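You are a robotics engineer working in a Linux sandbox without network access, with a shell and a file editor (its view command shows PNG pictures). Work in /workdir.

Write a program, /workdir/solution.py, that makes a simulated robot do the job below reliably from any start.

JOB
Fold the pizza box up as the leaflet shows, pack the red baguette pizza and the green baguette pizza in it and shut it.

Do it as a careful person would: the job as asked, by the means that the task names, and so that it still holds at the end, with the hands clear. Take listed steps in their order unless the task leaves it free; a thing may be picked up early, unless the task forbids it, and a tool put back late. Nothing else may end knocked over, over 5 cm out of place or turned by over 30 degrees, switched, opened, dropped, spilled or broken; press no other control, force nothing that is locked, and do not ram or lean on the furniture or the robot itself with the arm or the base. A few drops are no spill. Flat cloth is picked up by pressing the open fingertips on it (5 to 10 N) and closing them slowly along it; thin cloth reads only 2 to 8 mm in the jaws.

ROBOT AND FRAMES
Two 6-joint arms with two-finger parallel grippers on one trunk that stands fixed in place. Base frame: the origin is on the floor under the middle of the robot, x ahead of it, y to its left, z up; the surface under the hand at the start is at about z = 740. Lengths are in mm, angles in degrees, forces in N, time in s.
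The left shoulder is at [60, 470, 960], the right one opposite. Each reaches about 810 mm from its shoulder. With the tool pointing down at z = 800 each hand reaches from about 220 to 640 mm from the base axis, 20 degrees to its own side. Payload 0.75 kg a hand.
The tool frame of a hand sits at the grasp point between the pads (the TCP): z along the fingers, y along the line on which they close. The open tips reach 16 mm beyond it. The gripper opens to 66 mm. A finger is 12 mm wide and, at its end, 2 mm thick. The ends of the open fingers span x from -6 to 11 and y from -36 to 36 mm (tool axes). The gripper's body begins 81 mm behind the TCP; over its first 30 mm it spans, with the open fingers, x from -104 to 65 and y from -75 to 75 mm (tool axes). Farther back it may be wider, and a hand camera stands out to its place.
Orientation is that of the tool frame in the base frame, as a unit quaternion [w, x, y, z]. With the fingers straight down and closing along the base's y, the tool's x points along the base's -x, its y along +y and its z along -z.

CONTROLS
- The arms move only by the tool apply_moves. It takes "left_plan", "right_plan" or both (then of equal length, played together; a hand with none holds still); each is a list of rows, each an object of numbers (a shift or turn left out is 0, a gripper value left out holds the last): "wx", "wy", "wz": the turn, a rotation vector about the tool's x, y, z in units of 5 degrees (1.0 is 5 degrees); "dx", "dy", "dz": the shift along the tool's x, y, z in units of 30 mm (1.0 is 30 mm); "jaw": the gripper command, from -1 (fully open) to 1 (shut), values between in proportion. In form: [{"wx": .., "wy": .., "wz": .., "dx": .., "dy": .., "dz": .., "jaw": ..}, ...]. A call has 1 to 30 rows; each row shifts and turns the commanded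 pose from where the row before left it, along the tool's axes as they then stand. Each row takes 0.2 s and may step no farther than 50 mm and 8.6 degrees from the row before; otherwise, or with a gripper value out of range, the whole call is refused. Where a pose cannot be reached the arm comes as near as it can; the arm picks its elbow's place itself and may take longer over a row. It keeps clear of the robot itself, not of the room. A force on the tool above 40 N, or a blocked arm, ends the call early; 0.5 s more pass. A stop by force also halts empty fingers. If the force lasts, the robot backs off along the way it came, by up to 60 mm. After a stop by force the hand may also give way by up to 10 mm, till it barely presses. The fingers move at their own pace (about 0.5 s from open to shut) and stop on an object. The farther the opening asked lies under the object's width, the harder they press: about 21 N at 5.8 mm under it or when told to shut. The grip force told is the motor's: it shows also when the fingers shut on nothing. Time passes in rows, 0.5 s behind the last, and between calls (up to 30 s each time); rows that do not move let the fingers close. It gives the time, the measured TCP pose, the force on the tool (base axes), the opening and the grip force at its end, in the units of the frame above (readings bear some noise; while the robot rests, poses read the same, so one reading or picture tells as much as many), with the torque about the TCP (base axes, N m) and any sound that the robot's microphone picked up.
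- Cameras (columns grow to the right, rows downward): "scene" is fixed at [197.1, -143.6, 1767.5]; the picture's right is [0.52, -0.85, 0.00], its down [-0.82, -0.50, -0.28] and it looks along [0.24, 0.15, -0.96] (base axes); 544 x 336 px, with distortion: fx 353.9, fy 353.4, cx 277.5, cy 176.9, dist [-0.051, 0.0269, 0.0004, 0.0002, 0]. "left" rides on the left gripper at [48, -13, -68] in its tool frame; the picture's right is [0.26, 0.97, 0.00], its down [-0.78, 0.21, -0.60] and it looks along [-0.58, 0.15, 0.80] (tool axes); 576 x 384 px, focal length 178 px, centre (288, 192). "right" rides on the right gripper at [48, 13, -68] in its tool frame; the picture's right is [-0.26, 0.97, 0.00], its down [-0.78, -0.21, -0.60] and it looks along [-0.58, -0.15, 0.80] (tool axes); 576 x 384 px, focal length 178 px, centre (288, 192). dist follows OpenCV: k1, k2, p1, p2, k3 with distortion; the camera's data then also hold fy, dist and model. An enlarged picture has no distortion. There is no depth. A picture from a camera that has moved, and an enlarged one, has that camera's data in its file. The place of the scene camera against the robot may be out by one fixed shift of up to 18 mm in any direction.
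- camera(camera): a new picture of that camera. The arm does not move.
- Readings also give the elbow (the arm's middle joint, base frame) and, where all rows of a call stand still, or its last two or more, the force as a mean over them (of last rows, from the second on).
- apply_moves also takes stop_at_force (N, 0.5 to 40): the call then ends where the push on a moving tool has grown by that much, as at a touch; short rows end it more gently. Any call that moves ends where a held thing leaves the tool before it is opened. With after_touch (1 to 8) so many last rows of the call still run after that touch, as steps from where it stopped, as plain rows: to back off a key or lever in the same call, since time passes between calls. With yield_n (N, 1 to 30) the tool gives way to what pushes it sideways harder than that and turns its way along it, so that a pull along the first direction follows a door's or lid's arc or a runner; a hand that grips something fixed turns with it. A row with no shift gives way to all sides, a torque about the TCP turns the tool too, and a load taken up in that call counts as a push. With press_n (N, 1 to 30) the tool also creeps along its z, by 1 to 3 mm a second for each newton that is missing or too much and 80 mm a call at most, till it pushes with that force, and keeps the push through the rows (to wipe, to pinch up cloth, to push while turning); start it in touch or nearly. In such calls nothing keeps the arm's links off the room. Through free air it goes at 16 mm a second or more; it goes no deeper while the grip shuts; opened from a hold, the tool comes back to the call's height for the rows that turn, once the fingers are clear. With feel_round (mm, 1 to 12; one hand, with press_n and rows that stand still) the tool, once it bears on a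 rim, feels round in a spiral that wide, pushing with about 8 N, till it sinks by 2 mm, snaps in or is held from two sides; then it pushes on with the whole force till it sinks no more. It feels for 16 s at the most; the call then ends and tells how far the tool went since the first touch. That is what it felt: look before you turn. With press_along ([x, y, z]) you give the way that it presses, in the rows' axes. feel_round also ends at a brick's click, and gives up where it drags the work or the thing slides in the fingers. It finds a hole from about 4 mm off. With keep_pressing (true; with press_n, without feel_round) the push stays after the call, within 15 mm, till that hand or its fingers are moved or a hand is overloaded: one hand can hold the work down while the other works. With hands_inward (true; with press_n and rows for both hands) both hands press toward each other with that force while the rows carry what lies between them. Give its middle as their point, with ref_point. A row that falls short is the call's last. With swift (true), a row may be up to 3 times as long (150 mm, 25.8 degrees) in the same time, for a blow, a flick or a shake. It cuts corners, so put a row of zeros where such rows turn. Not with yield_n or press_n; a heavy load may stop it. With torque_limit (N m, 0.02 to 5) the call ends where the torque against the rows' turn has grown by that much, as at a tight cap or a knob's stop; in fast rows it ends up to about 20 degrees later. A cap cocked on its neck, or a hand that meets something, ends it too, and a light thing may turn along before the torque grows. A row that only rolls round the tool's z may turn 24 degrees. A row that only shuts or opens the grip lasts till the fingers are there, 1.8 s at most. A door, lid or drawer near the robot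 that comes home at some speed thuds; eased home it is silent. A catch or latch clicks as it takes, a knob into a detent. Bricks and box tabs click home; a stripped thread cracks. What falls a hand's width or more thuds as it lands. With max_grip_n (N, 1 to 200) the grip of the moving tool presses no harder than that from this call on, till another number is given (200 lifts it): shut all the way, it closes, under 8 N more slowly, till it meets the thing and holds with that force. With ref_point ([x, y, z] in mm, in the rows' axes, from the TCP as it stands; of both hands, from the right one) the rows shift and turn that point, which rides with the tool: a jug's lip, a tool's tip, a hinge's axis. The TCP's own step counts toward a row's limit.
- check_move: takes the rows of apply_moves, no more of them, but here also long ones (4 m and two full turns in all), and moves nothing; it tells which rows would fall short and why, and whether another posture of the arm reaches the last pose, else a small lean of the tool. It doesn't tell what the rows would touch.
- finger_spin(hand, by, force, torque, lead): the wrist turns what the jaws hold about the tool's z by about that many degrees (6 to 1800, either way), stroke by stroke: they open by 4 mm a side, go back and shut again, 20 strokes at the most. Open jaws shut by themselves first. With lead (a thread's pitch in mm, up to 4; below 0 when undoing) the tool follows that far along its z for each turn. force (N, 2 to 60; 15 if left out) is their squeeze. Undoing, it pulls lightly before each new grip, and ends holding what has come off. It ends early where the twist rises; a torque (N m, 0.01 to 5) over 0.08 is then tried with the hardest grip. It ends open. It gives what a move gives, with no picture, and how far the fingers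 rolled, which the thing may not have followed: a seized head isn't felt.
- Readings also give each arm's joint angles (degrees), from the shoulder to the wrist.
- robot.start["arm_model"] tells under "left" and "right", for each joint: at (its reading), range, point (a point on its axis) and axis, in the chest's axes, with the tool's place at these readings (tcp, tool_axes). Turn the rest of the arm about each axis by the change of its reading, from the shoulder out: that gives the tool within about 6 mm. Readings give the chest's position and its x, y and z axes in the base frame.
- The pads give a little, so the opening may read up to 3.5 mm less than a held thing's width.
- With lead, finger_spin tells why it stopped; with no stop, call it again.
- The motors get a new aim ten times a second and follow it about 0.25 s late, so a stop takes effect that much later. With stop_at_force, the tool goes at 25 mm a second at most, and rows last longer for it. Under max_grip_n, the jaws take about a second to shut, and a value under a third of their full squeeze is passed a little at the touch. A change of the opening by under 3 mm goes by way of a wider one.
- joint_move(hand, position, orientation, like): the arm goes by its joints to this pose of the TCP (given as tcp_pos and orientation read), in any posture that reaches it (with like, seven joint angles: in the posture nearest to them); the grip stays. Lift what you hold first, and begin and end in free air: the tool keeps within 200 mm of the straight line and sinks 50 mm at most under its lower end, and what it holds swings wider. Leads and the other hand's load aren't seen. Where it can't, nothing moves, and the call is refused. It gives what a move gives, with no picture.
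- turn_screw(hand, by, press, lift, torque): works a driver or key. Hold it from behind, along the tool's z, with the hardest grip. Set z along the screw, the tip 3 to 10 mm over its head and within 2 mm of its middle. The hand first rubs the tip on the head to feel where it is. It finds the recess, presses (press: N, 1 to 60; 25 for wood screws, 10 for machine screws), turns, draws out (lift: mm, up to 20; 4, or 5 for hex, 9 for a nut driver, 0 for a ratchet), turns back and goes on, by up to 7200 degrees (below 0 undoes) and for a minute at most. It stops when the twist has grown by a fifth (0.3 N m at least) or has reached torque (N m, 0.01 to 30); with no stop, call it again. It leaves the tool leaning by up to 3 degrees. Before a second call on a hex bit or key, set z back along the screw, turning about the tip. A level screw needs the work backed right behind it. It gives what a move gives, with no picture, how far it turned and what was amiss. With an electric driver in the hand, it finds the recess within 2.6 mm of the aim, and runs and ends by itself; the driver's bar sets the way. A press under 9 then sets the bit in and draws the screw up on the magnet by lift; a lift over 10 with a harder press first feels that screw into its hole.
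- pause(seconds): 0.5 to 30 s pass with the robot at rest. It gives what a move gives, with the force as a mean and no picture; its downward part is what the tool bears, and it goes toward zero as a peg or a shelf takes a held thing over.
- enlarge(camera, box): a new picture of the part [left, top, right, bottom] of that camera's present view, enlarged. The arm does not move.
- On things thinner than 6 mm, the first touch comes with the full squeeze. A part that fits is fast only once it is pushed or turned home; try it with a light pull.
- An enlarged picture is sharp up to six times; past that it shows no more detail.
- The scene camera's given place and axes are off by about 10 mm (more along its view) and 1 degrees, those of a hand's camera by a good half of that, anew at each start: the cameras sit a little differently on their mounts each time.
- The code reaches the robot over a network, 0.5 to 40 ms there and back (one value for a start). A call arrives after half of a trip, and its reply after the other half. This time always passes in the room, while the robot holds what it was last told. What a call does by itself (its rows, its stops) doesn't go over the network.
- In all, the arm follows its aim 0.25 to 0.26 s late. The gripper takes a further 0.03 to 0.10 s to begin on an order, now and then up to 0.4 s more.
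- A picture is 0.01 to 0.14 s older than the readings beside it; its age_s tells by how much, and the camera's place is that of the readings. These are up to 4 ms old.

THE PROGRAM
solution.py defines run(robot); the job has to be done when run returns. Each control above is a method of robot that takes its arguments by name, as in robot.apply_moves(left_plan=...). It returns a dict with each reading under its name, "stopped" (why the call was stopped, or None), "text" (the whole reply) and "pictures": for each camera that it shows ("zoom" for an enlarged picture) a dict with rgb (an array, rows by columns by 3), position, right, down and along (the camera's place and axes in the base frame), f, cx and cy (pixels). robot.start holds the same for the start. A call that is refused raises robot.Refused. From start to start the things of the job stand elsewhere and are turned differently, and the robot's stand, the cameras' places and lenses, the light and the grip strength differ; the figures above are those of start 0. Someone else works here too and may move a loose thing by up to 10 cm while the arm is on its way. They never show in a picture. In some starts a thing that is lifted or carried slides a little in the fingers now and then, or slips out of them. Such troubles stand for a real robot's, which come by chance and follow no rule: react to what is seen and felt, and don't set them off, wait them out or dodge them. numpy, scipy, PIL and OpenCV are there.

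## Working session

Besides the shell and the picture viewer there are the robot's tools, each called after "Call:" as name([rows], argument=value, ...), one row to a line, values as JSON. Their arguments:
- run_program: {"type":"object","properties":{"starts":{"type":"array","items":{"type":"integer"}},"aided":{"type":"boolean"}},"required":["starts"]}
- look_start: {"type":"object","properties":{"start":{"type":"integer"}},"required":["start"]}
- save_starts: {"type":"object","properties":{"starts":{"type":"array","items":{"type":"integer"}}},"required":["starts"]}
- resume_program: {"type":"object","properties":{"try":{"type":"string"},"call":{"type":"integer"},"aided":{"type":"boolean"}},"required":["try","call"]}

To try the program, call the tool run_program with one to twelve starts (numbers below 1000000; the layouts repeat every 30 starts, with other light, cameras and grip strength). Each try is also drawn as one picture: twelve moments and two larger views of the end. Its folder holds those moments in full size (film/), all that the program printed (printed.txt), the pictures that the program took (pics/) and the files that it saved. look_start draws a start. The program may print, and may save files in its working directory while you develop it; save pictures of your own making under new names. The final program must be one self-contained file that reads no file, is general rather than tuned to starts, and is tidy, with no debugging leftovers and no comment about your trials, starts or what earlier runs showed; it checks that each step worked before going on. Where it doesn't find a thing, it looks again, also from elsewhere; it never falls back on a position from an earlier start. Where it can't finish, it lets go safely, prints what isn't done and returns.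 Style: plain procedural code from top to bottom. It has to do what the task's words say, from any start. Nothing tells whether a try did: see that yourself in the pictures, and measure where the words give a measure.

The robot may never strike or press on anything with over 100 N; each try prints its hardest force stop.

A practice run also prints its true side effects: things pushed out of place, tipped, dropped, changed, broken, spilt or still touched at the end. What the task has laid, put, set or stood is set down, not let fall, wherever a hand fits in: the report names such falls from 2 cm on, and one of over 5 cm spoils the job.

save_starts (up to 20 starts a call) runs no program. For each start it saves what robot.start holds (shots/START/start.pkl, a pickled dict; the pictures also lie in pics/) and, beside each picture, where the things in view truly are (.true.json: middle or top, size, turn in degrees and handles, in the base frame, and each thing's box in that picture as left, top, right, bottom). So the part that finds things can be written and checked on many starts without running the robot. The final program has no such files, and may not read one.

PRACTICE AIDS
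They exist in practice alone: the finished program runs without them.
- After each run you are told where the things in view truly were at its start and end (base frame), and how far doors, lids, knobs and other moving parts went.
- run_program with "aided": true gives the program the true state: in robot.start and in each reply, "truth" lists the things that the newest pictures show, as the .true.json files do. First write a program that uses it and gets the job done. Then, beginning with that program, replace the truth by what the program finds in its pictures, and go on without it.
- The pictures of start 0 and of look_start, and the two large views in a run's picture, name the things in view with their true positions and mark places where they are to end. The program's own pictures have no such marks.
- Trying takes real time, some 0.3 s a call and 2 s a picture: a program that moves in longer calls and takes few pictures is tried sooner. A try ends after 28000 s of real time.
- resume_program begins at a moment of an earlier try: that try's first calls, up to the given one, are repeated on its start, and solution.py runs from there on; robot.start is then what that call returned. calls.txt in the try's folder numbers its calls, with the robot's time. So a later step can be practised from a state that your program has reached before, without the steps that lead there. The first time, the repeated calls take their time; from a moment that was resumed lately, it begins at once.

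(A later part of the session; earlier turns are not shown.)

```bash
cd /workdir; sed -n 360,700p w/steps.py
```

```text
    return steps


def round_wall(frame, lean, flip, opening):
    """The pose with the fingertips just over the base and the outer finger against the front wall."""
    return placed(frame, vec(CARD / 2, 0, 4.5), jaws_along_x(-2, lean, flip), flip * opening / 2)


def front_spots(alongs=(0, -18, 18)):
    for h, along, lean, flip in product(HANDS, alongs, (0, -15, 15, -30, 30), (1, -1)):
        yield h, abs(lean) / 10 + abs(along) / 15, (ride(crease_frame('front wall'), (vec(0, along, 0), np.eye(3))), lean, flip)


def plan_front():
    options = []
    for h, cost, spot in front_spots():
        steps = raising_steps(*spot)
        options.append((h, cost, [(moved(steps[0][0], UP * 60), 66)] + [step[:2] for step in steps[::3]], steps))
    return choose_pair(options, FRONT, FRONT_EARS, panel_balls(FRONT, {'front wall': 96}))


def raise_front(chosen):
    _, (_, (h, _, _, steps), _, hover), hold = chosen
    hold_base(hold)
    join_in(h, hover, 66)
    settle_on(h, moved(steps[0][0], UP * 3), UP * 8)
    follow(2, **{h: steps[:-4]})
    dwell(4)
    follow(4, **{h: steps[-4:]})
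    S['fold']['front wall'] = 50
    stop_holding(other(h))


def plan_wall():
    options = []
    for h, cost, spot in front_spots():
        steps = wall_steps(*spot)
        plan = [(moved(steps[0][0], box_dir(0, -30, 25)), 66)] + [step[:2] for step in steps[::2]] + [(round_wall(*spot, 12), 12)]
        options.append((h, cost, plan, (steps, spot)))
    return choose_pair(options, FRONT, FRONT_EARS, panel_balls(FRONT, dict(zip(FRONT, (91, 74, 11)))))


def fold_wall(chosen):
    """Folds the wall top over and the inner wall down, and squeezes the double wall."""
    _, (_, (h, _, _, (steps, spot)), _, hover), hold = chosen
    hold_base(hold)
    join_in(h, hover, 66)
    settle_on(h, steps[0][0], box_dir(0, -10, 0))
    follow(**{h: steps[1:]})
    follow(**{h: [(round_wall(*spot, 34), 34, np.zeros(3))] * 2})
    for _ in range(8):
        move(h, round_wall(*spot, max(10, S['reply'][h + '_opening'] - 10)), opening=0, rows=4)
        watch(h, 'shut')
        dwell(3)
        watch(h, 'squeezed')
        if S['reply'][h + '_opening'] < 9.5:
            break
        move(h, round_wall(*spot, S['reply'][h + '_opening']), opening=S['reply'][h + '_opening'] + 1)
    dwell(6)
    watch(h, 'held')
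    move(h, wanted(h), opening=30, rows=3)
    shift(h, UP * 70, rows=5)
    S['fold'].update(zip(FRONT + SIDES, (90, 72, 107, 88, 88)))
    stop_holding(other(h))


def plan_easing():
    poses = [(h, cost, moved(round_wall(*spot, 9.4), UP * 12)) for h, cost, spot in front_spots([0])]
    return choose([(h, cost, [(moved(pose, UP * 55), 30), (pose, 30)], pose) for h, cost, pose in poses], FRONT)


def ease_tabs(chosen):
    """Squeezes the double wall, then eases the grip while pushing down, so that the tabs find their slots."""
    _, (h, _, _, pose), _, hover = chosen
    approach(h, hover, 30)
    settle_on(h, pose, UP * 20)
    for opening in (14, 10, 7, 4, 1):
        move(h, pose, opening=opening, rows=4)
    for push in (10, 14):
        bear(h, (pose, None, -UP * push, 3))
    for opening in (5, 7, 9):
        move(h, pose, opening=opening, push=-UP * 5, rows=6)
        watch(h, opening)
    move(h, pose, opening=30, push=np.zeros(3), rows=3)
    shift(h, UP * 55)


def plan_seating():
    options = []
    for h, (lean, heading), flip in product(HANDS, [(0, 0)] + list(product((15, 30), range(0, 360, 45))), (1, -1)):
        pose = placed(S['box'], vec(0, -91.5, 57), rot_z(heading) @ rot_y(lean) @ rot_z(-heading) @ jaws_along_x(0, 0, flip))
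        options.append((h, lean / 5, [(moved(pose, UP * 30), 0), (pose, 0)], pose))
    return choose(options, FRONT)


def seat_tabs(chosen):
    """Presses the wall top down, which drives the tabs home in their slots."""
    _, (h, _, _, pose), _, hover = chosen
    approach(h, hover, 0)
    settle_on(h, moved(pose, UP * 5), UP * 6)
    for push in (4, 12, 20, 26, 30, 30):
        bear(h, (pose, None, -UP * push, 2))
        watch(h, push)
    dwell(10)
    watch(h, 'held')
    relax(h)
    shift(h, UP * 40)


# ---------------------------------------------------------------- the lid

LID = family('back wall')
LID_PATH = [(0, 0, 90), (8, 6, 78), (20, 12, 66), (35, 15, 58), (50, 16, 52)]
UPRIGHT_PATH = [  # the two folds, how far out on the lid the fingers push, their slant and their push
    (28, 6, 168, 48, 0), (42, 9, 168, 44, 1), (56, 12, 168, 40, 2), (70, 14, 168, 35, 2), (82, 16, 168, 35, 2),
    (91, 20, 160, 35, 2)]
RETURN_PATH = [(91, 20, 160, 35, 2), (68, 12, 168, 35, 0), (42, 4, 172, 40, 0), (24, 0, 200, 40, 0)]


def lid_at(wall, lid, flap=None):
    return dict(zip(BACK, (wall, lid, S['fold']['flap'] if flap is None else flap)))


def lid_poses(spot, out):
    """Where a hand that pinches the flap has to be while it swings the back wall and the lid up."""
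    hold = ride(inverse(panel_pose('flap', {'flap': 90})), pinch(*spot, 0, out))
    return [ride(panel_pose('flap', lid_at(*folds)), hold) for folds in LID_PATH]


def plan_lid_lift():
    options = [(h, cost, grab_plan(spot, 'flap') + [(pose, 0) for pose in lid_poses(spot, 19)[1:]], spot)
               for h, cost, spot in spots_on('flap', (0, -25, 25))]
    return choose_pair(options, LID, also=panel_balls(LID, lid_at(50, 16)))


def lift_lid(chosen):
    """Lifts the lid off the table by its flap, so far that a finger gets under it afterwards."""
    _, (_, (h, _, _, spot), _, hover), hold = chosen
    hold_base(hold)
    poses = lid_poses(spot, grab(h, spot, 'flap', hover, join_in))
    follow(2, **{h: [(pose, None, np.zeros(3)) for pose in poses[1:] + poses[-1:]]})
    dwell(5)
    watch(h, 'held')
    move(h, poses[-2], poses[-3])
    move(h, poses[-3], opening=60, rows=3)
    shift(h, -poses[-3][1][:, 2] * 50)
    S['fold'].update(lid_at(25, 3))
    stop_holding(other(h))


def lid_pushing_options(then):
    """From behind, the shut fingers push the lid upright, and then along a further path."""
    wall, lid = S['fold']['back wall'], S['fold']['lid']
    path = [(wall - 12, lid, 168, 48, 0)] + [row for row in UPRIGHT_PATH if row[0] > min(wall, 80)] + then
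    for h, along, lean, flip in product(HANDS, (0, -25, 25), (0, -15, 15, -30, 30), (1, -1)):
        frame, steps = ride(crease_frame('back wall'), (vec(0, along, 0), np.eye(3))), []
        for wall, lid, out, slant, push in path:
            R = rot_y(-wall - lid)
            point = rot_y(-wall) @ vec(53.2, 0, 0) + R @ vec(out, 0, -1.4)
            steps.append((placed(frame, point, jaws_along_x(-slant, lean, flip), -flip), 0, frame[1] @ R[:, 2] * push))
        plan = [(moved(steps[0][0], frame[1] @ vec(40, 0, 15)), 0)] + [step[:2] for step in steps[::2]]
        yield h, abs(lean) / 10 + abs(along) / 15, plan, steps


def plan_lid():
    return choose_pair(lid_pushing_options(RETURN_PATH), LID, also=panel_balls(LID, lid_at(91, 20)))


def raise_lid(chosen):
    _, (_, (h, _, _, steps), _, hover), hold = chosen
    hold_base(hold)
    join_in(h, hover, 0)
    move(h, steps[0][0])
    follow(2, **{h: steps[1:-3]})
    dwell(8)
    watch(h, 'held')
    follow(3, **{h: steps[-3:]})
    S['fold'].update(lid_at(40, 8))
    stop_holding(other(h))


SHUT_PATH = [(91, 25, 130, 35, 3), (91, 35, 112, 35, 3), (91, 45, 100, 35, 4), (90, 55, 93, 35, 4), (90, 65, 88, 35, 4),
             (90, 65, 88, 35, 4), (90, 66, 88, 35, 4), (90, 67, 88, 35, 5), (90, 71, 87, 35, 6), (90, 75, 86, 35, 7),
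             (90, 79, 85, 35, 8), (90, 82, 85, 35, 8), (90, 85, 85, 35, 8), (90, 90, 85, 35, 9)]
TUCK_PATH = [  # the fingertips' place before and over the front wall, their slant and their push
    (34, 86, 28, 0), (10, 85, 28, 0), (-5, 80, 30, 2), (-18, 75, 34, 3), (-17, 68, 38, 3), (-16, 63, 40, 3),
    (-15, 61, 42, 3), (-14, 61, 42, 3), (20, 70, 42, 0), (30, 80, 42, 0)]


def plan_shutting():
    """Chooses how one hand lowers the lid, and how the other holds the front wall and then tucks the flap in."""
    lower, clamps, tucks = choose(lid_pushing_options(SHUT_PATH), LID), [], []
    for h, cost, (frame, lean, flip) in front_spots((0, -25, 25)):
        if h != lower[1][0]:
            pose = placed(frame, vec(-3.3, 0, 20), jaws_along_x(0, lean, flip))
            clamps.append((h, cost, [(moved(pose, UP * 55), 28), (pose, 28)], pose))
            steps = [(placed(frame, vec(x, 0, z), jaws_along_x(-slant, lean, flip), -flip * 2.2), 0, -frame[1][:, 0] * push)
                     for x, z, slant, push in TUCK_PATH]
            tucks.append((h, cost, [(moved(steps[0][0], box_dir(0, -20, 0)), 0)] + [step[:2] for step in steps], steps))
    clamp, tuck = choose(clamps, FRONT), choose(tucks, LID)
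    return min(lower[0], clamp[0], tuck[0]), lower, clamp, tuck


def shut_lid(chosen):
    (_, (h, _, _, steps), _, hover), (_, (g, _, _, clamp), _, over), (_, (_, _, _, tuck), _, ready) = chosen[1:]
    approach(g, over, 28)
    settle_on(g, clamp, UP * 45)
    move(g, clamp, opening=12, rows=2)
    move(g, clamp, opening=0, rows=4, push=-UP * 3)
    watch(g, 'clamps')
    join_in(h, hover, 0)
    move(h, steps[0][0])
    follow(2, **{h: steps[1:-13]})
    move(g, wanted(g), opening=24, push=np.zeros(3), rows=2)
    shift(g, UP * 45)
    shift(g, box_dir(0, -60, 0), opening=0)
    go(**{g: swing(g, ready)})
    settle_on(g, tuck[0][0], box_dir(0, -8, 0))
    follow(**{h: steps[-13:-9]})
    follow(**{h: steps[-9:] + steps[-1:], g: tuck[1:]})
    S['fold'].update(lid_at(90, 92, 87), **dict.fromkeys(WINGS, 88))
    dwell(15)
    watch(h, 'held')
    relax(h)
    shift(h, -wanted(h)[1][:, 2] * 50)
    watch(h, 'off')


# ---------------------------------------------------------------- the pizzas
# A pizza's frame lies in the middle of its underside, with x across it and y along it.

PLACES = [(vec(s * 31, 4, CARD), rot_z(0)) for s in (1, -1)] + [(vec(0, 4 + s * 31, CARD), rot_z(90)) for s in (1, -1)]


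def fits_in(place):
    """Whether a pizza at this place in the box lies flat and leaves room for the wings, the flap and the other pizza."""
    u, v, z = carried(place, [(x, y, 0) for x, y in product((-12, 12), (-70, 70))]).T
    apart = [cdist(carried(place, PIZZA), carried(packed, PIZZA)).min() for packed in S['packed'].values()]
    return np.abs(u).max() < 81 and v.min() > -77 and v.max() < 90 and z.max() < 9 and min(apart, default=99) > 24


def carrying_ways(name, place):
    options = []
    for h, lean, roll, flip, about in product(HANDS, (0, -12, 12, -24, 24, -36, 36), (0, -8, 8), (1, -1), (0, 180)):
        take, put = (placed(frame, vec(0, 7 * np.tan(np.radians(lean)), 3 + abs(roll) / 2), jaws_along_x(roll, lean, flip))
                     for frame in (S['pizzas'][name], ride(S['box'], (place[0], place[1] @ rot_z(about)))))
        plan = [(moved(take, UP * 85), 58), (take, 58), (moved(take, UP * 85), 43), (moved(put, UP * 95), 43), (put, 54)]
        options.append((h, abs(lean) / 10 + abs(roll), plan, None))
    return ranked(options, touched=['pizzas'])


def plan_pack(name):
    """Chooses a free place in the box that leaves one within reach for the other pizza."""
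    found = []
    for k, place in enumerate(PLACES):
        for entry in islice(carrying_ways(name, place) if fits_in(place) else (), 1):
            after = [next(carrying_ways(n, PLACES[k ^ 1]), [-2])[0] for n in S['pizzas'] if n != name]
            found.append((min([entry[0]] + after), *entry[1:]))
    if not found:
        raise Trouble(f'no hand can carry the {name} pizza into the box')
    return max(found, key=lambda entry: entry[0])


def inspect_pizza(h, name):
    """Looks at a pizza from two places over it, which also tells how high it lies."""
    here, pics = wanted(h), []
    for aside in (40, 0):
        move(h, moved(here, unit((shoulder(h) - here[0]) * (1, 1, 0)) * aside))
        pics.append(picture(h))
    spot = lambda pizza, reach: spot_pizza(pics[1], name, pizza[0], reach, 1, numbers_of(pizza)[2] + np.arange(-15, 16))
    first, pizza = spot(S['pizzas'][name], 30)
    if first < 0.2:
        raise Trouble(f'the {name} pizza is not where it should be')
    strip = lambda pic, z: sample(pic, pic['light'], carried(pizza, level_grid(UP * (SAUCE + z - pizza[0][2]), 60, 1)[48:73]))
    z = min(np.arange(TABLE - 4, TABLE + 45), key=lambda z: np.nanstd(strip(pics[0], z) - strip(pics[1], z)))
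    S['z'] = z
    level = min((TABLE + CARD * (np.abs(in_box(pizza[0])).max() < 90), TABLE + BOARD), key=lambda level: abs(level - z))
    match, pizza = spot((vec(*pizza[0][:2], level if abs(level - z) < 7 else z), pizza[1]), 14)
    if match < 0.25:
        raise Trouble(f'the {name} pizza is not where it should be')
    S['match'] = match
    S['pizzas'][name] = pizza


def holds_pizza(h):
    return 34 < S['reply'][h + '_opening'] < 48


def set_down(h, pose):
    move(h, moved(pose, UP * 12), rows=5, carrying=True)
    trim(h)
    for push in (2, 6):
        bear(h, (pose, None, -UP * push, 3))
        watch(h, 'set')
    move(h, pose, opening=54, push=np.zeros(3), rows=3, max_grip_n=200)
    ARM[h]['extra'] = np.zeros(3)
    shift(h, UP * 95, rows=4)


def pack(chosen, name):
    _, (h, _, plan, _), _, hover = chosen
    (take, _), _, (over, _), (put, _) = plan[1:]
    grip = ride(inverse(S['pizzas'][name]), take)
    join_in(h, hover, 58)
    inspect_pizza(h, name)
    take = ride(S['pizzas'][name], grip)
    settle_on(h, moved(take, UP * 22), UP * 10)
    move(h, take, rows=3)
    watch(h, 'down')
    move(h, take, opening=0, rows=8, max_grip_n=12)
    watch(h, 'grip')
    if not holds_pizza(h):
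        raise Trouble(f'the fingers missed the {name} pizza')
    try:
        move(h, moved(take, UP * 10), moved(take, UP * 85), rows=3, carrying=True)
        move(h, over, rows=8, carrying=True)
        trim(h)
        check_unmoved()
    except Trouble:
        if holds_pizza(h):
            move(h, moved(take, UP * 85), rows=8, carrying=True)
            set_down(h, take)
        raise
    set_down(h, put)
    S['pizzas'][name] = ride(put, inverse(grip))
    inspect_pizza(h, name)
    place = ride(inverse(S['box']), S['pizzas'][name])
    if fits_in(place):
        S['packed'][name] = place
        del S['pizzas'][name]
```

```bash
cd /workdir; cat w/job.py; cat w/dev.py; cat w/mock.py
```

```text
# ---------------------------------------------------------------- the job

HANDY = vec(400, 100, 0)    # the place of the box that suits both arms best
AMPLE = 8                   # a merit that needs no bettering


def remoteness(box):
    return np.linalg.norm((numbers_of(box) - HANDY) * (1, 1, 2)) / 25


STATIONS = sorted(map(box_pose, product(range(355, 476, 15), range(55, 281, 15), range(-30, 31, 10))), key=remoteness)


def worth_of(box, plan, details):
    """How well a step could be done with the box at a place."""
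    here, S['box'] = S['box'], box
    try:
        return min(plan(*details)[0], AMPLE) - remoteness(box)
    except Trouble:
        return -99
    finally:
        S['box'] = here


def free_stations():
    """The places to which the box can slide without touching anything or leaving the table."""
    dots = in_box(box_dots())
    things = np.r_[S['things'], low_things()]
    tree = cKDTree(things[:, :3])

    def clearance(box):
        points = carried(box, dots)
        distance, k = tree.query(points, distance_upper_bound=60)
        return min((distance - np.r_[things[:, 3], 0][k]).min(), points[:, 0].min() - 175)

    least = min(clearance(S['box']) - 1, 8)
    for box in STATIONS:
        on_table = carried(box, DOTS['base'])[:, 0].min() > S['edge'] + 3
        if on_table and clearance(box) > 12 and all(clearance(between(S['box'], box, t)) > least for t in (0.3, 0.6)):
            yield box


def make_room(plan, details):
    """Slides the box to a place where a step can be done clearly better, if there is one."""
    best, goal = worth_of(S['box'], plan, details) + 2.5, None
    if best >= AMPLE or max(S['fold'][name] for name in SIDES) < 50:
        return
    survey(picture('scene'))
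    for k, box in enumerate(free_stations()):
        if best >= AMPLE - remoteness(box) or k > (12 if best > -50 else 150):
            break
        worth = worth_of(box, plan, details)
        if worth > best and worth_of(S['box'], plan_drag, [box]) > -99:
            best, goal = worth, box
    if goal:
        attempt(plan_drag, drag, goal)


def attempt(plan, step, *details):
    """Does a step, gets clear if it fails, and looks at what came of it."""
    before = dict(S['fold'])
    try:
        step(plan(*details), *details)
    except (Trouble, S['robot'].Refused) as trouble:
        print(trouble)
        withdraw()
    look(before)


def perform(plan, step, *details):
    make_room(plan, details)
    attempt(plan, step, *details)


def until(done, tries, what):
    """Counts the tries till something is done."""
    for k in range(tries):
        if done():
            return
        yield k
    if not done():
        raise Trouble(what)


def crease(name, angle, enough):
    """Folds a panel over till it stays at enough of an angle by itself."""
    for _ in until(lambda: S['fold'][name] >= enough, 9, f'the {name} does not stay folded'):
        if S['fold'][name] < 27:
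            perform(plan_lift, lift, name)
        else:
            perform(plan_bend, bend, name, angle)


def fold_sides():
    for name in sorted(SIDES, key=lambda name: -worth_of(S['box'], plan_lift, [name])):
        crease(name, 145, 74)


def fold_ears():
    for name in EARS:
        for _ in until(lambda: S['fold'][name] > 65, 4, f'the {name} does not stay folded'):
            crease(PANELS[name][0], 90, 58)
            perform(plan_ear, fold_ear, name)


def stand_sides():
    """The sides sag as the ears are folded, but the front wall only closes over the ears of upright sides."""
    for name in SIDES * 2:
        if S['fold'][name] < 82:
            perform(plan_bend, bend, name, 90)


def wall_doubled():
    return S['fold']['front wall'] > 78 and S['fold']['wall top'] + S['fold']['inner wall'] > 160


def fold_front():
    for _ in until(lambda: wall_doubled() and S['clicks'] >= 2, 10, 'the front wall does not lock'):
        if wall_doubled():
            perform(plan_easing, ease_tabs)
            if wall_doubled() and S['clicks'] < 2:
                perform(plan_seating, seat_tabs)
            continue
        stand_sides()
        survey(picture('scene'))
        if S['fold']['front wall'] > 30:
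            perform(plan_wall, fold_wall)
        else:
            perform(plan_lift, lift, 'inner wall')
            perform(plan_front, raise_front)


def fold_lid():
    """The wings and the flap are creased while the table still backs the lid. Then the lid goes up."""
    for name in WINGS:
        crease(name, 145, 74)
    crease('flap', 108, 54)
    for _ in until(lambda: S['fold']['back wall'] > 32, 5, 'the lid does not stay up'):
        if S['fold']['back wall'] < 16:
            perform(plan_lid_lift, lift_lid)
        else:
            perform(plan_lid, raise_lid)


def pack_pizzas():
    for name in PIZZAS:
        for _ in until(lambda: name in S['packed'], 6, f'the {name} pizza does not lie in the box'):
            find_pizza(name)
            perform(plan_pack, pack, name)


def shut_box():
    shut = lambda: S['fold']['back wall'] > 80 and S['fold']['back wall'] + S['fold']['lid'] > 174
    for _ in until(shut, 3, 'the lid does not stay shut'):
        perform(plan_shutting, shut_lid)


STAGES = [('find the blank', calibrate), ('fold the sides up', fold_sides), ('fold the ears in', fold_ears),
          ('fold and lock the front wall', fold_front), ('fold the lid', fold_lid), ('pack the pizzas', pack_pizzas),
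          ('shut the box', shut_box)]


def run(robot):
    done = 0
    try:
        begin(robot)
        for _, stage in STAGES:
            stage()
            done += 1
        print('The box is folded, packed and shut.')
    except (Trouble, robot.Refused) as trouble:
        withdraw()
        print(f"{trouble}. Not done: {', '.join(words for words, _ in STAGES[done:])}.")


# ================================================================ DEV ONLY
import pickle, os, base64, zlib, traceback
np.set_printoptions(precision=1,suppress=True,linewidth=200)
TRUE={'near side':'left side','far side':'right side','near front ear':'left front ear','far front ear':'right front ear','near back ear':'left back ear','far back ear':'right back ear','front wall':'front wall','wall top':'wall top','inner wall':'inner wall','back wall':'back wall','lid':'lid','near wing':'left lid wing','far wing':'right lid wing','flap':'lid flap'}
SHORT=dict(zip(TRUE,'ns fs nfe ffe nbe fbe F T I B lid nw fw flap'.split()))
D={'calls':0,'watch':0}
import time
class Counted:
    def __init__(s,r): s.r=r; s.start=dict(r.start); s.Refused=r.Refused
    def __getattr__(s,n):
        f=getattr(s.r,n)
        def g(**k):
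            t=time.time(); D['calls']+=1; r=f(**k); D['time']=r.get('time_s',D.get('time'))
            e=D.setdefault('timing',{}).setdefault(n,[0,0]); e[0]+=1; e[1]+=time.time()-t; return r
        return g
def seen(reply):
    if 'truth' in reply:
        t=reply['truth']; t=t['things'] if isinstance(t,dict) else t
        D.setdefault('T',{}).update({x['name']:x for x in t}); D['fresh']={x['name'] for x in t}
_note=note
def note(r):
    _note(r); seen(r)
    D.setdefault('log',[]).append(({h:(ARM[h]['q'],ARM[h]['push'],ARM[h]['tip'],ARM[h]['sent']) for h in ARM if 'sent' in ARM[h]},{k:v for k,v in r.items() if k not in ('pictures','truth')},S.get('box')))
    for l in r['text'].split('\n'):
        if not l.startswith(('left_','right_','time_s','chest')) and l.strip() and any(w in l for w in ('short','sound','click','hear','thud')): say('TEXT',l[:120])
    if r['stopped']: say('STOP',D['calls'],r['stopped'][:70])
def fb(h): return (force(h)@S['box'][1]).round(0).astype(int).tolist()
def tb(h): return in_box(tip_now(h))
def zoom(at=None,size=240):
    sc=D.get('sc') or S['robot'].camera(camera='scene')['pictures']['scene']; D['sc']={k:v for k,v in sc.items() if k!='rgb'}
    eye=(vec(*sc['position']),np.array([sc['right'],sc['down'],sc['along']]).T); at=box_point(0,60,20) if at is None else at
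    c,d=project(sc,eye,at[None]); c=c[0]; w=size*sc['f']/d[0]*1.6
    r=S['robot'].enlarge(camera='scene',box=[int(x) for x in (max(0,c[0]-w),max(0,c[1]-w*.62),min(544,c[0]+w),min(336,c[1]+w*.62))]); seen(r); return r
def truth_text(changed=False):
    if 'T' not in D: return ''
    T=D['T']; b=T.get('pizza box',{}); o=[]; last=D.setdefault('shown',{})
    for n,t in TRUE.items():
        k='pizza box '+t
        if k in T and (abs(T[k]['now']-last.get(n,0))>1.5 if changed else abs(T[k]['now'])>1.5): o.append(f"{SHORT[n]}={T[k]['now']:.0f}{'' if k in D['fresh'] else '?'}"); last[n]=T[k]['now']
    return ('' if changed else f"{[int(x) for x in b.get('centre',[])]} {b.get('yaw')} ")+(f"t{b.get('tilt')} " if b.get('tilt') else '')+' '.join(o)
def ints(x): return ','.join(str(int(round(v))) for v in x)
def watch(h,tag=''):
    if D.get('op') in ZOOM: zoom(tip_now(h),170)
    seen(S['reply'])
    e=in_box(wanted(h)[0])-in_box(true_pose(h)[0])
    log(' ',h[0],tag if isinstance(tag,str) else round(tag),ints(tb(h)),'e',ints(e),'f',ints(fb(h)),'o',ints((S['reply'][h+'_opening'],S['reply'][h+'_finger_force'])),truth_text(True))
def true_box():
    T=D['T']; b=T['pizza box']; a=[];w=[]
    for n in ('front wall','back wall','near side','far side'):
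        k='pizza box '+TRUE[n]
        if k in D['fresh'] and k in T:
            x=T[k]['axis']; d=PANELS[n][2]; a.append(np.degrees(np.arctan2(x[1],x[0])-np.arctan2(-d[0],d[1])))
            p=np.array(T[k]['pivot'][:2])-b['centre'][:2]; a.append(np.degrees(np.arctan2(p[1],p[0])-np.arctan2(d[1],d[0])))
    y=b['yaw']+np.mean([0]+[(x-b['yaw']+180)%360-180 for x in a])
    return vec(b['centre'][0],b['centre'][1],y)
ZOOM=(); STOP_AT=None
def log(*a):
    with open('log.txt','a') as f: _print(*a,file=f)
_print=print
def print(*a,**k): _print(*a,**k); log(*a)
def say(*a): print('  ',*a)
def report():
    last=D.setdefault('last',{}); o=' '.join(f'{SHORT[n]}={a:.0f}' for n,a in S['fold'].items() if abs(a-last.get(n,0))>3.5)
    last.update({n:a for n,a in S['fold'].items() if abs(a-last.get(n,0))>3.5}); e=''
    if 'T' in D and 'pizza box' in D['T']:
        d=box_numbers()-true_box(); D.setdefault('delta',d*(1,1,0)); d=d-D['delta']
        bad=[f"{SHORT[n]}:{D['T']['pizza box '+t]['now']:.0f}/{S['fold'][n]:.0f}" for n,t in TRUE.items() if 'pizza box '+t in D['fresh'] and abs(D['T']['pizza box '+t]['now']-S['fold'][n])>4.5]
        if np.abs(d).max()>2.2: bad.append(f'pose {d}')
        if bad: e=' !'+' '.join(bad)
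        log('TRUE',truth_text())
    return f"{ints(box_numbers())} q{S.get('share',0)*100:.0f} {o}{e}"
_attempt=attempt
def attempt(plan,step,*d):
    checkpoint(); c=D['calls']; D['op']=step.__name__; tag=[step.__name__.split('_')[-1]]+[SHORT.get(x,x) if isinstance(x,str) else '' for x in d[:1]]
    log('BEGIN',c,*tag)
    def planned(*d):
        e=plan(*d); h=e[1][0] if isinstance(e[1][0],str) else e[1][1][0]; tag.append(f'{h[0]}{e[0]:.0f}'); return e
    try: _attempt(planned,step,*d)
    finally:
        if 'check' in S: log('check',S.pop('check'))
        print(f'c{c}',*tag,report(),flush=True)
        if step is pack: say('z',S.get('z'),'m%.2f'%S.get('match',0),[numbers_of(p) for p in S['packed'].values()])
    D['ops']=D.get('ops',0)+1
    if STOP_AT and STOP_AT(): raise SystemExit
def checkpoint():
    st={'pictures':{k:dict(v,rgb=v['rgb'].shape) for k,v in S['robot'].start['pictures'].items()}}
    s={k:v for k,v in S.items() if k!='robot'}; s['reply']={k:v for k,v in S['reply'].items() if k not in ('pictures','truth')}
    st=(s,ARM,{k:v for k,v in D.items() if k!='log'},st)
    open(f"ck_{D['calls']}.txt",'w').write(base64.b64encode(zlib.compress(pickle.dumps(st))).decode())
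def restore(robot):
    s,a,d,st=pickle.loads(zlib.decompress(base64.b64decode(CK))); S.update(s,robot=robot); ARM.update(a); D.update(d); D['ops']=0
    for v in st['pictures'].values(): v['rgb']=np.zeros(v['rgb'],np.uint8)
    robot.start=st
def first(): pass
def run(robot):
    robot=Counted(robot); t0=time.time()
    try:
        if CK: restore(robot); first()
        else: begin(robot); seen(robot.start); D['stage']=0
        for D['stage'] in range(D['stage'],len(STAGES)):
            STAGES[D['stage']][1]()
            if D['stage']==0: c=S['calibration']; print('cal',c[0],'%.2f %.2f'%c[1:3],ints(c[3]),'edge',S['edge'],list(S['pizzas']),'%.0fs'%(time.time()-t0))
        print('DONE')
    except SystemExit: checkpoint(); print('halt',D['calls'])
    except Exception as e:
        print('EXC',repr(e),[(f.name,f.lineno) for f in traceback.extract_tb(e.__traceback__)][1:])
        try: zoom(); print(truth_text())
        except Exception: pass
    finally:
        pickle.dump(D.get('log'),open('log.pkl','wb')); log(D.get('timing'))
        print('END %.0fs'%(time.time()-t0),'cpu %.0f'%time.process_time(),'sim',D.get('time'),'calls',D['calls'])
# runs the whole job on a kinematic mock: mock.py s ...
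import pickle,time,sys,json,os
os.makedirs('/tmp/mock%d'%os.getpid(),exist_ok=True); os.chdir('/tmp/mock%d'%os.getpid())
exec(''.join(open(f'/workdir/w/{f}.py').read() for f in 'core model sight steps job dev'.split())); CK=''
class Mock:
    class Refused(Exception): pass
    def __init__(s,st):
        s.start=st; S['reply']=st; s.pose={h:read_pose(h) for h in HANDS}; s.q={h:read_joints(h) for h in HANDS}; s.o=dict.fromkeys(HANDS,66.)
    def reply(s):
        r=dict(text='click click' if D.get('op')=='seat_tabs' else '',stopped=None,time_s=0)
        for h in HANDS:
            x,y,z,w=Rotation.from_matrix(s.pose[h][1]).as_quat(); q=s.q[h]; g=SIGN[h]
            r.update({h+'_tcp_pos':s.pose[h][0],h+'_orientation':[w,x,y,z],h+'_joint angles':[g*q[0],q[1],0,q[2],g*q[3],q[4],g*q[5]],h+'_opening':s.o[h],h+'_finger_force':0,h+'_ft_force':-ARM.get(h,{}).get('push',np.zeros(3)),h+'_wrist_torque':[0,0,0]})
        return r
    def joint_move(s,hand,position,orientation,like):
        w,x,y,z=orientation; s.pose[hand]=vec(*position),Rotation.from_quat([x,y,z,w]).as_matrix(); return s.reply()
    def pause(s,seconds): return s.reply()
    def apply_moves(s,**k):
        json.dumps(k)
        for h in HANDS:
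            rows=k.get(h+'_plan',[]); assert len(rows)<=30
            for r in rows:
                s.pose[h]=ride(s.pose[h],(vec(r['dx'],r['dy'],r['dz'])*30,turn(vec(r['wx'],r['wy'],r['wz'])*5)))
                s.q[h],m=solve_chain(shoulder(h),s.pose[h],s.q[h])
                if m<-3: say('SHORT',D.get('op'),h,round(m))
                if 'jaw' in r: s.o[h]=max((1-r['jaw'])*33,{'lift':length_of(D['name']) if D.get('op')=='lift' else 0,'pack':42}.get(D.get('op'),2.5) if D.get('op') else 0)
        return s.reply()
def give(h,q,push): return np.zeros(6)
def calibrate():
    for h in HANDS: ARM[h]['park']=rest_places(h)[0]
    t=json.load(open(f'/workdir/shots/{START}/pics/000_scene.true.json')); t=t['things'] if isinstance(t,dict) else t; T={x['name']:x for x in t}
    pic=develop('scene',S['robot'].start['pictures']['scene']); S['box']=spot_box(pic,220,60)
    eye,m=match_blank(pic,S['box']); b=T['pizza box']; S['box']=box_pose((*b['centre'][:2],b['yaw'])); pic['eye']=ride(S['box'],eye)
    S['packed']={'red':0,'green':0}; _survey(pic); S['packed']={}
    a,b=T['red baguette pizza'],T['green baguette pizza']; b=T.get('serving board',dict(centre=np.add(a['centre'],b['centre'])/2,yaw=a['yaw'])); P=box_pose((*b['centre'][:2],b['yaw']))
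    ring=[(x,y,0) for x in np.linspace(-70,70,24) for y in (-95,95)]+[(x,y,0) for x in (-70,70) for y in np.linspace(-95,95,32)]
    S['clutter']=np.r_[S['clutter'][S['clutter'][:,1]>S['box'][0][1]+200],carried(P,ring)[:,:2]]
    for n in PIZZAS: t=T[n+' baguette pizza']; S['pizzas'][n]=(vec(*t['centre'][:2],752),rot_z(t['yaw']))
    go(**{h: swing(h, ARM[h]['park'], opening=66) for h in HANDS}); S['calibration']=0,0,0,box_numbers()
STAGES[0]=('',calibrate); _survey=survey
survey=picture=find_pizza=inspect_pizza=check_unmoved=lambda *a:0
def look(before=None): park()
_a2=attempt
def attempt(plan,step,*d):
    D['name']=d[0] if d else ''; _a2(plan,step,*d); D['op']=None
checkpoint=lambda:0
OUT=[]
def _print(*a,file=None,**k):
    if not file: OUT.append(' '.join(map(str,a)))
for START in map(int,sys.argv[1:]):
    S.clear(); ARM.clear(); D.clear(); D.update(calls=0); OUT[:]=[]; t=time.process_time()
    run(Mock(pickle.load(open(f'/workdir/shots/{START}/start.pkl','rb'))))
    o=[]
    for l in OUT:
        w=l.split()
        if re.match(r'c\d+ ',l):
            m=re.search(r' ([lr]-?\d+) (\S+) q',l)
            if w[1]=='drag': o.append('>'+(m[2] if m else '?'))
            elif not m or int(m[1][1:])<5: o.append(''.join(w[1:3]) +':'+(m[1] if m else 'X'))
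        elif not l.startswith('   z') and (not o or o[-1]!='['+l.strip()+']'): o.append('['+l.strip()+']')
    sys.stdout.write(f"{START} "+' '.join(o)[:900]+' %.0fs\n'%(time.process_time()-t)); sys.stdout.flush()
```

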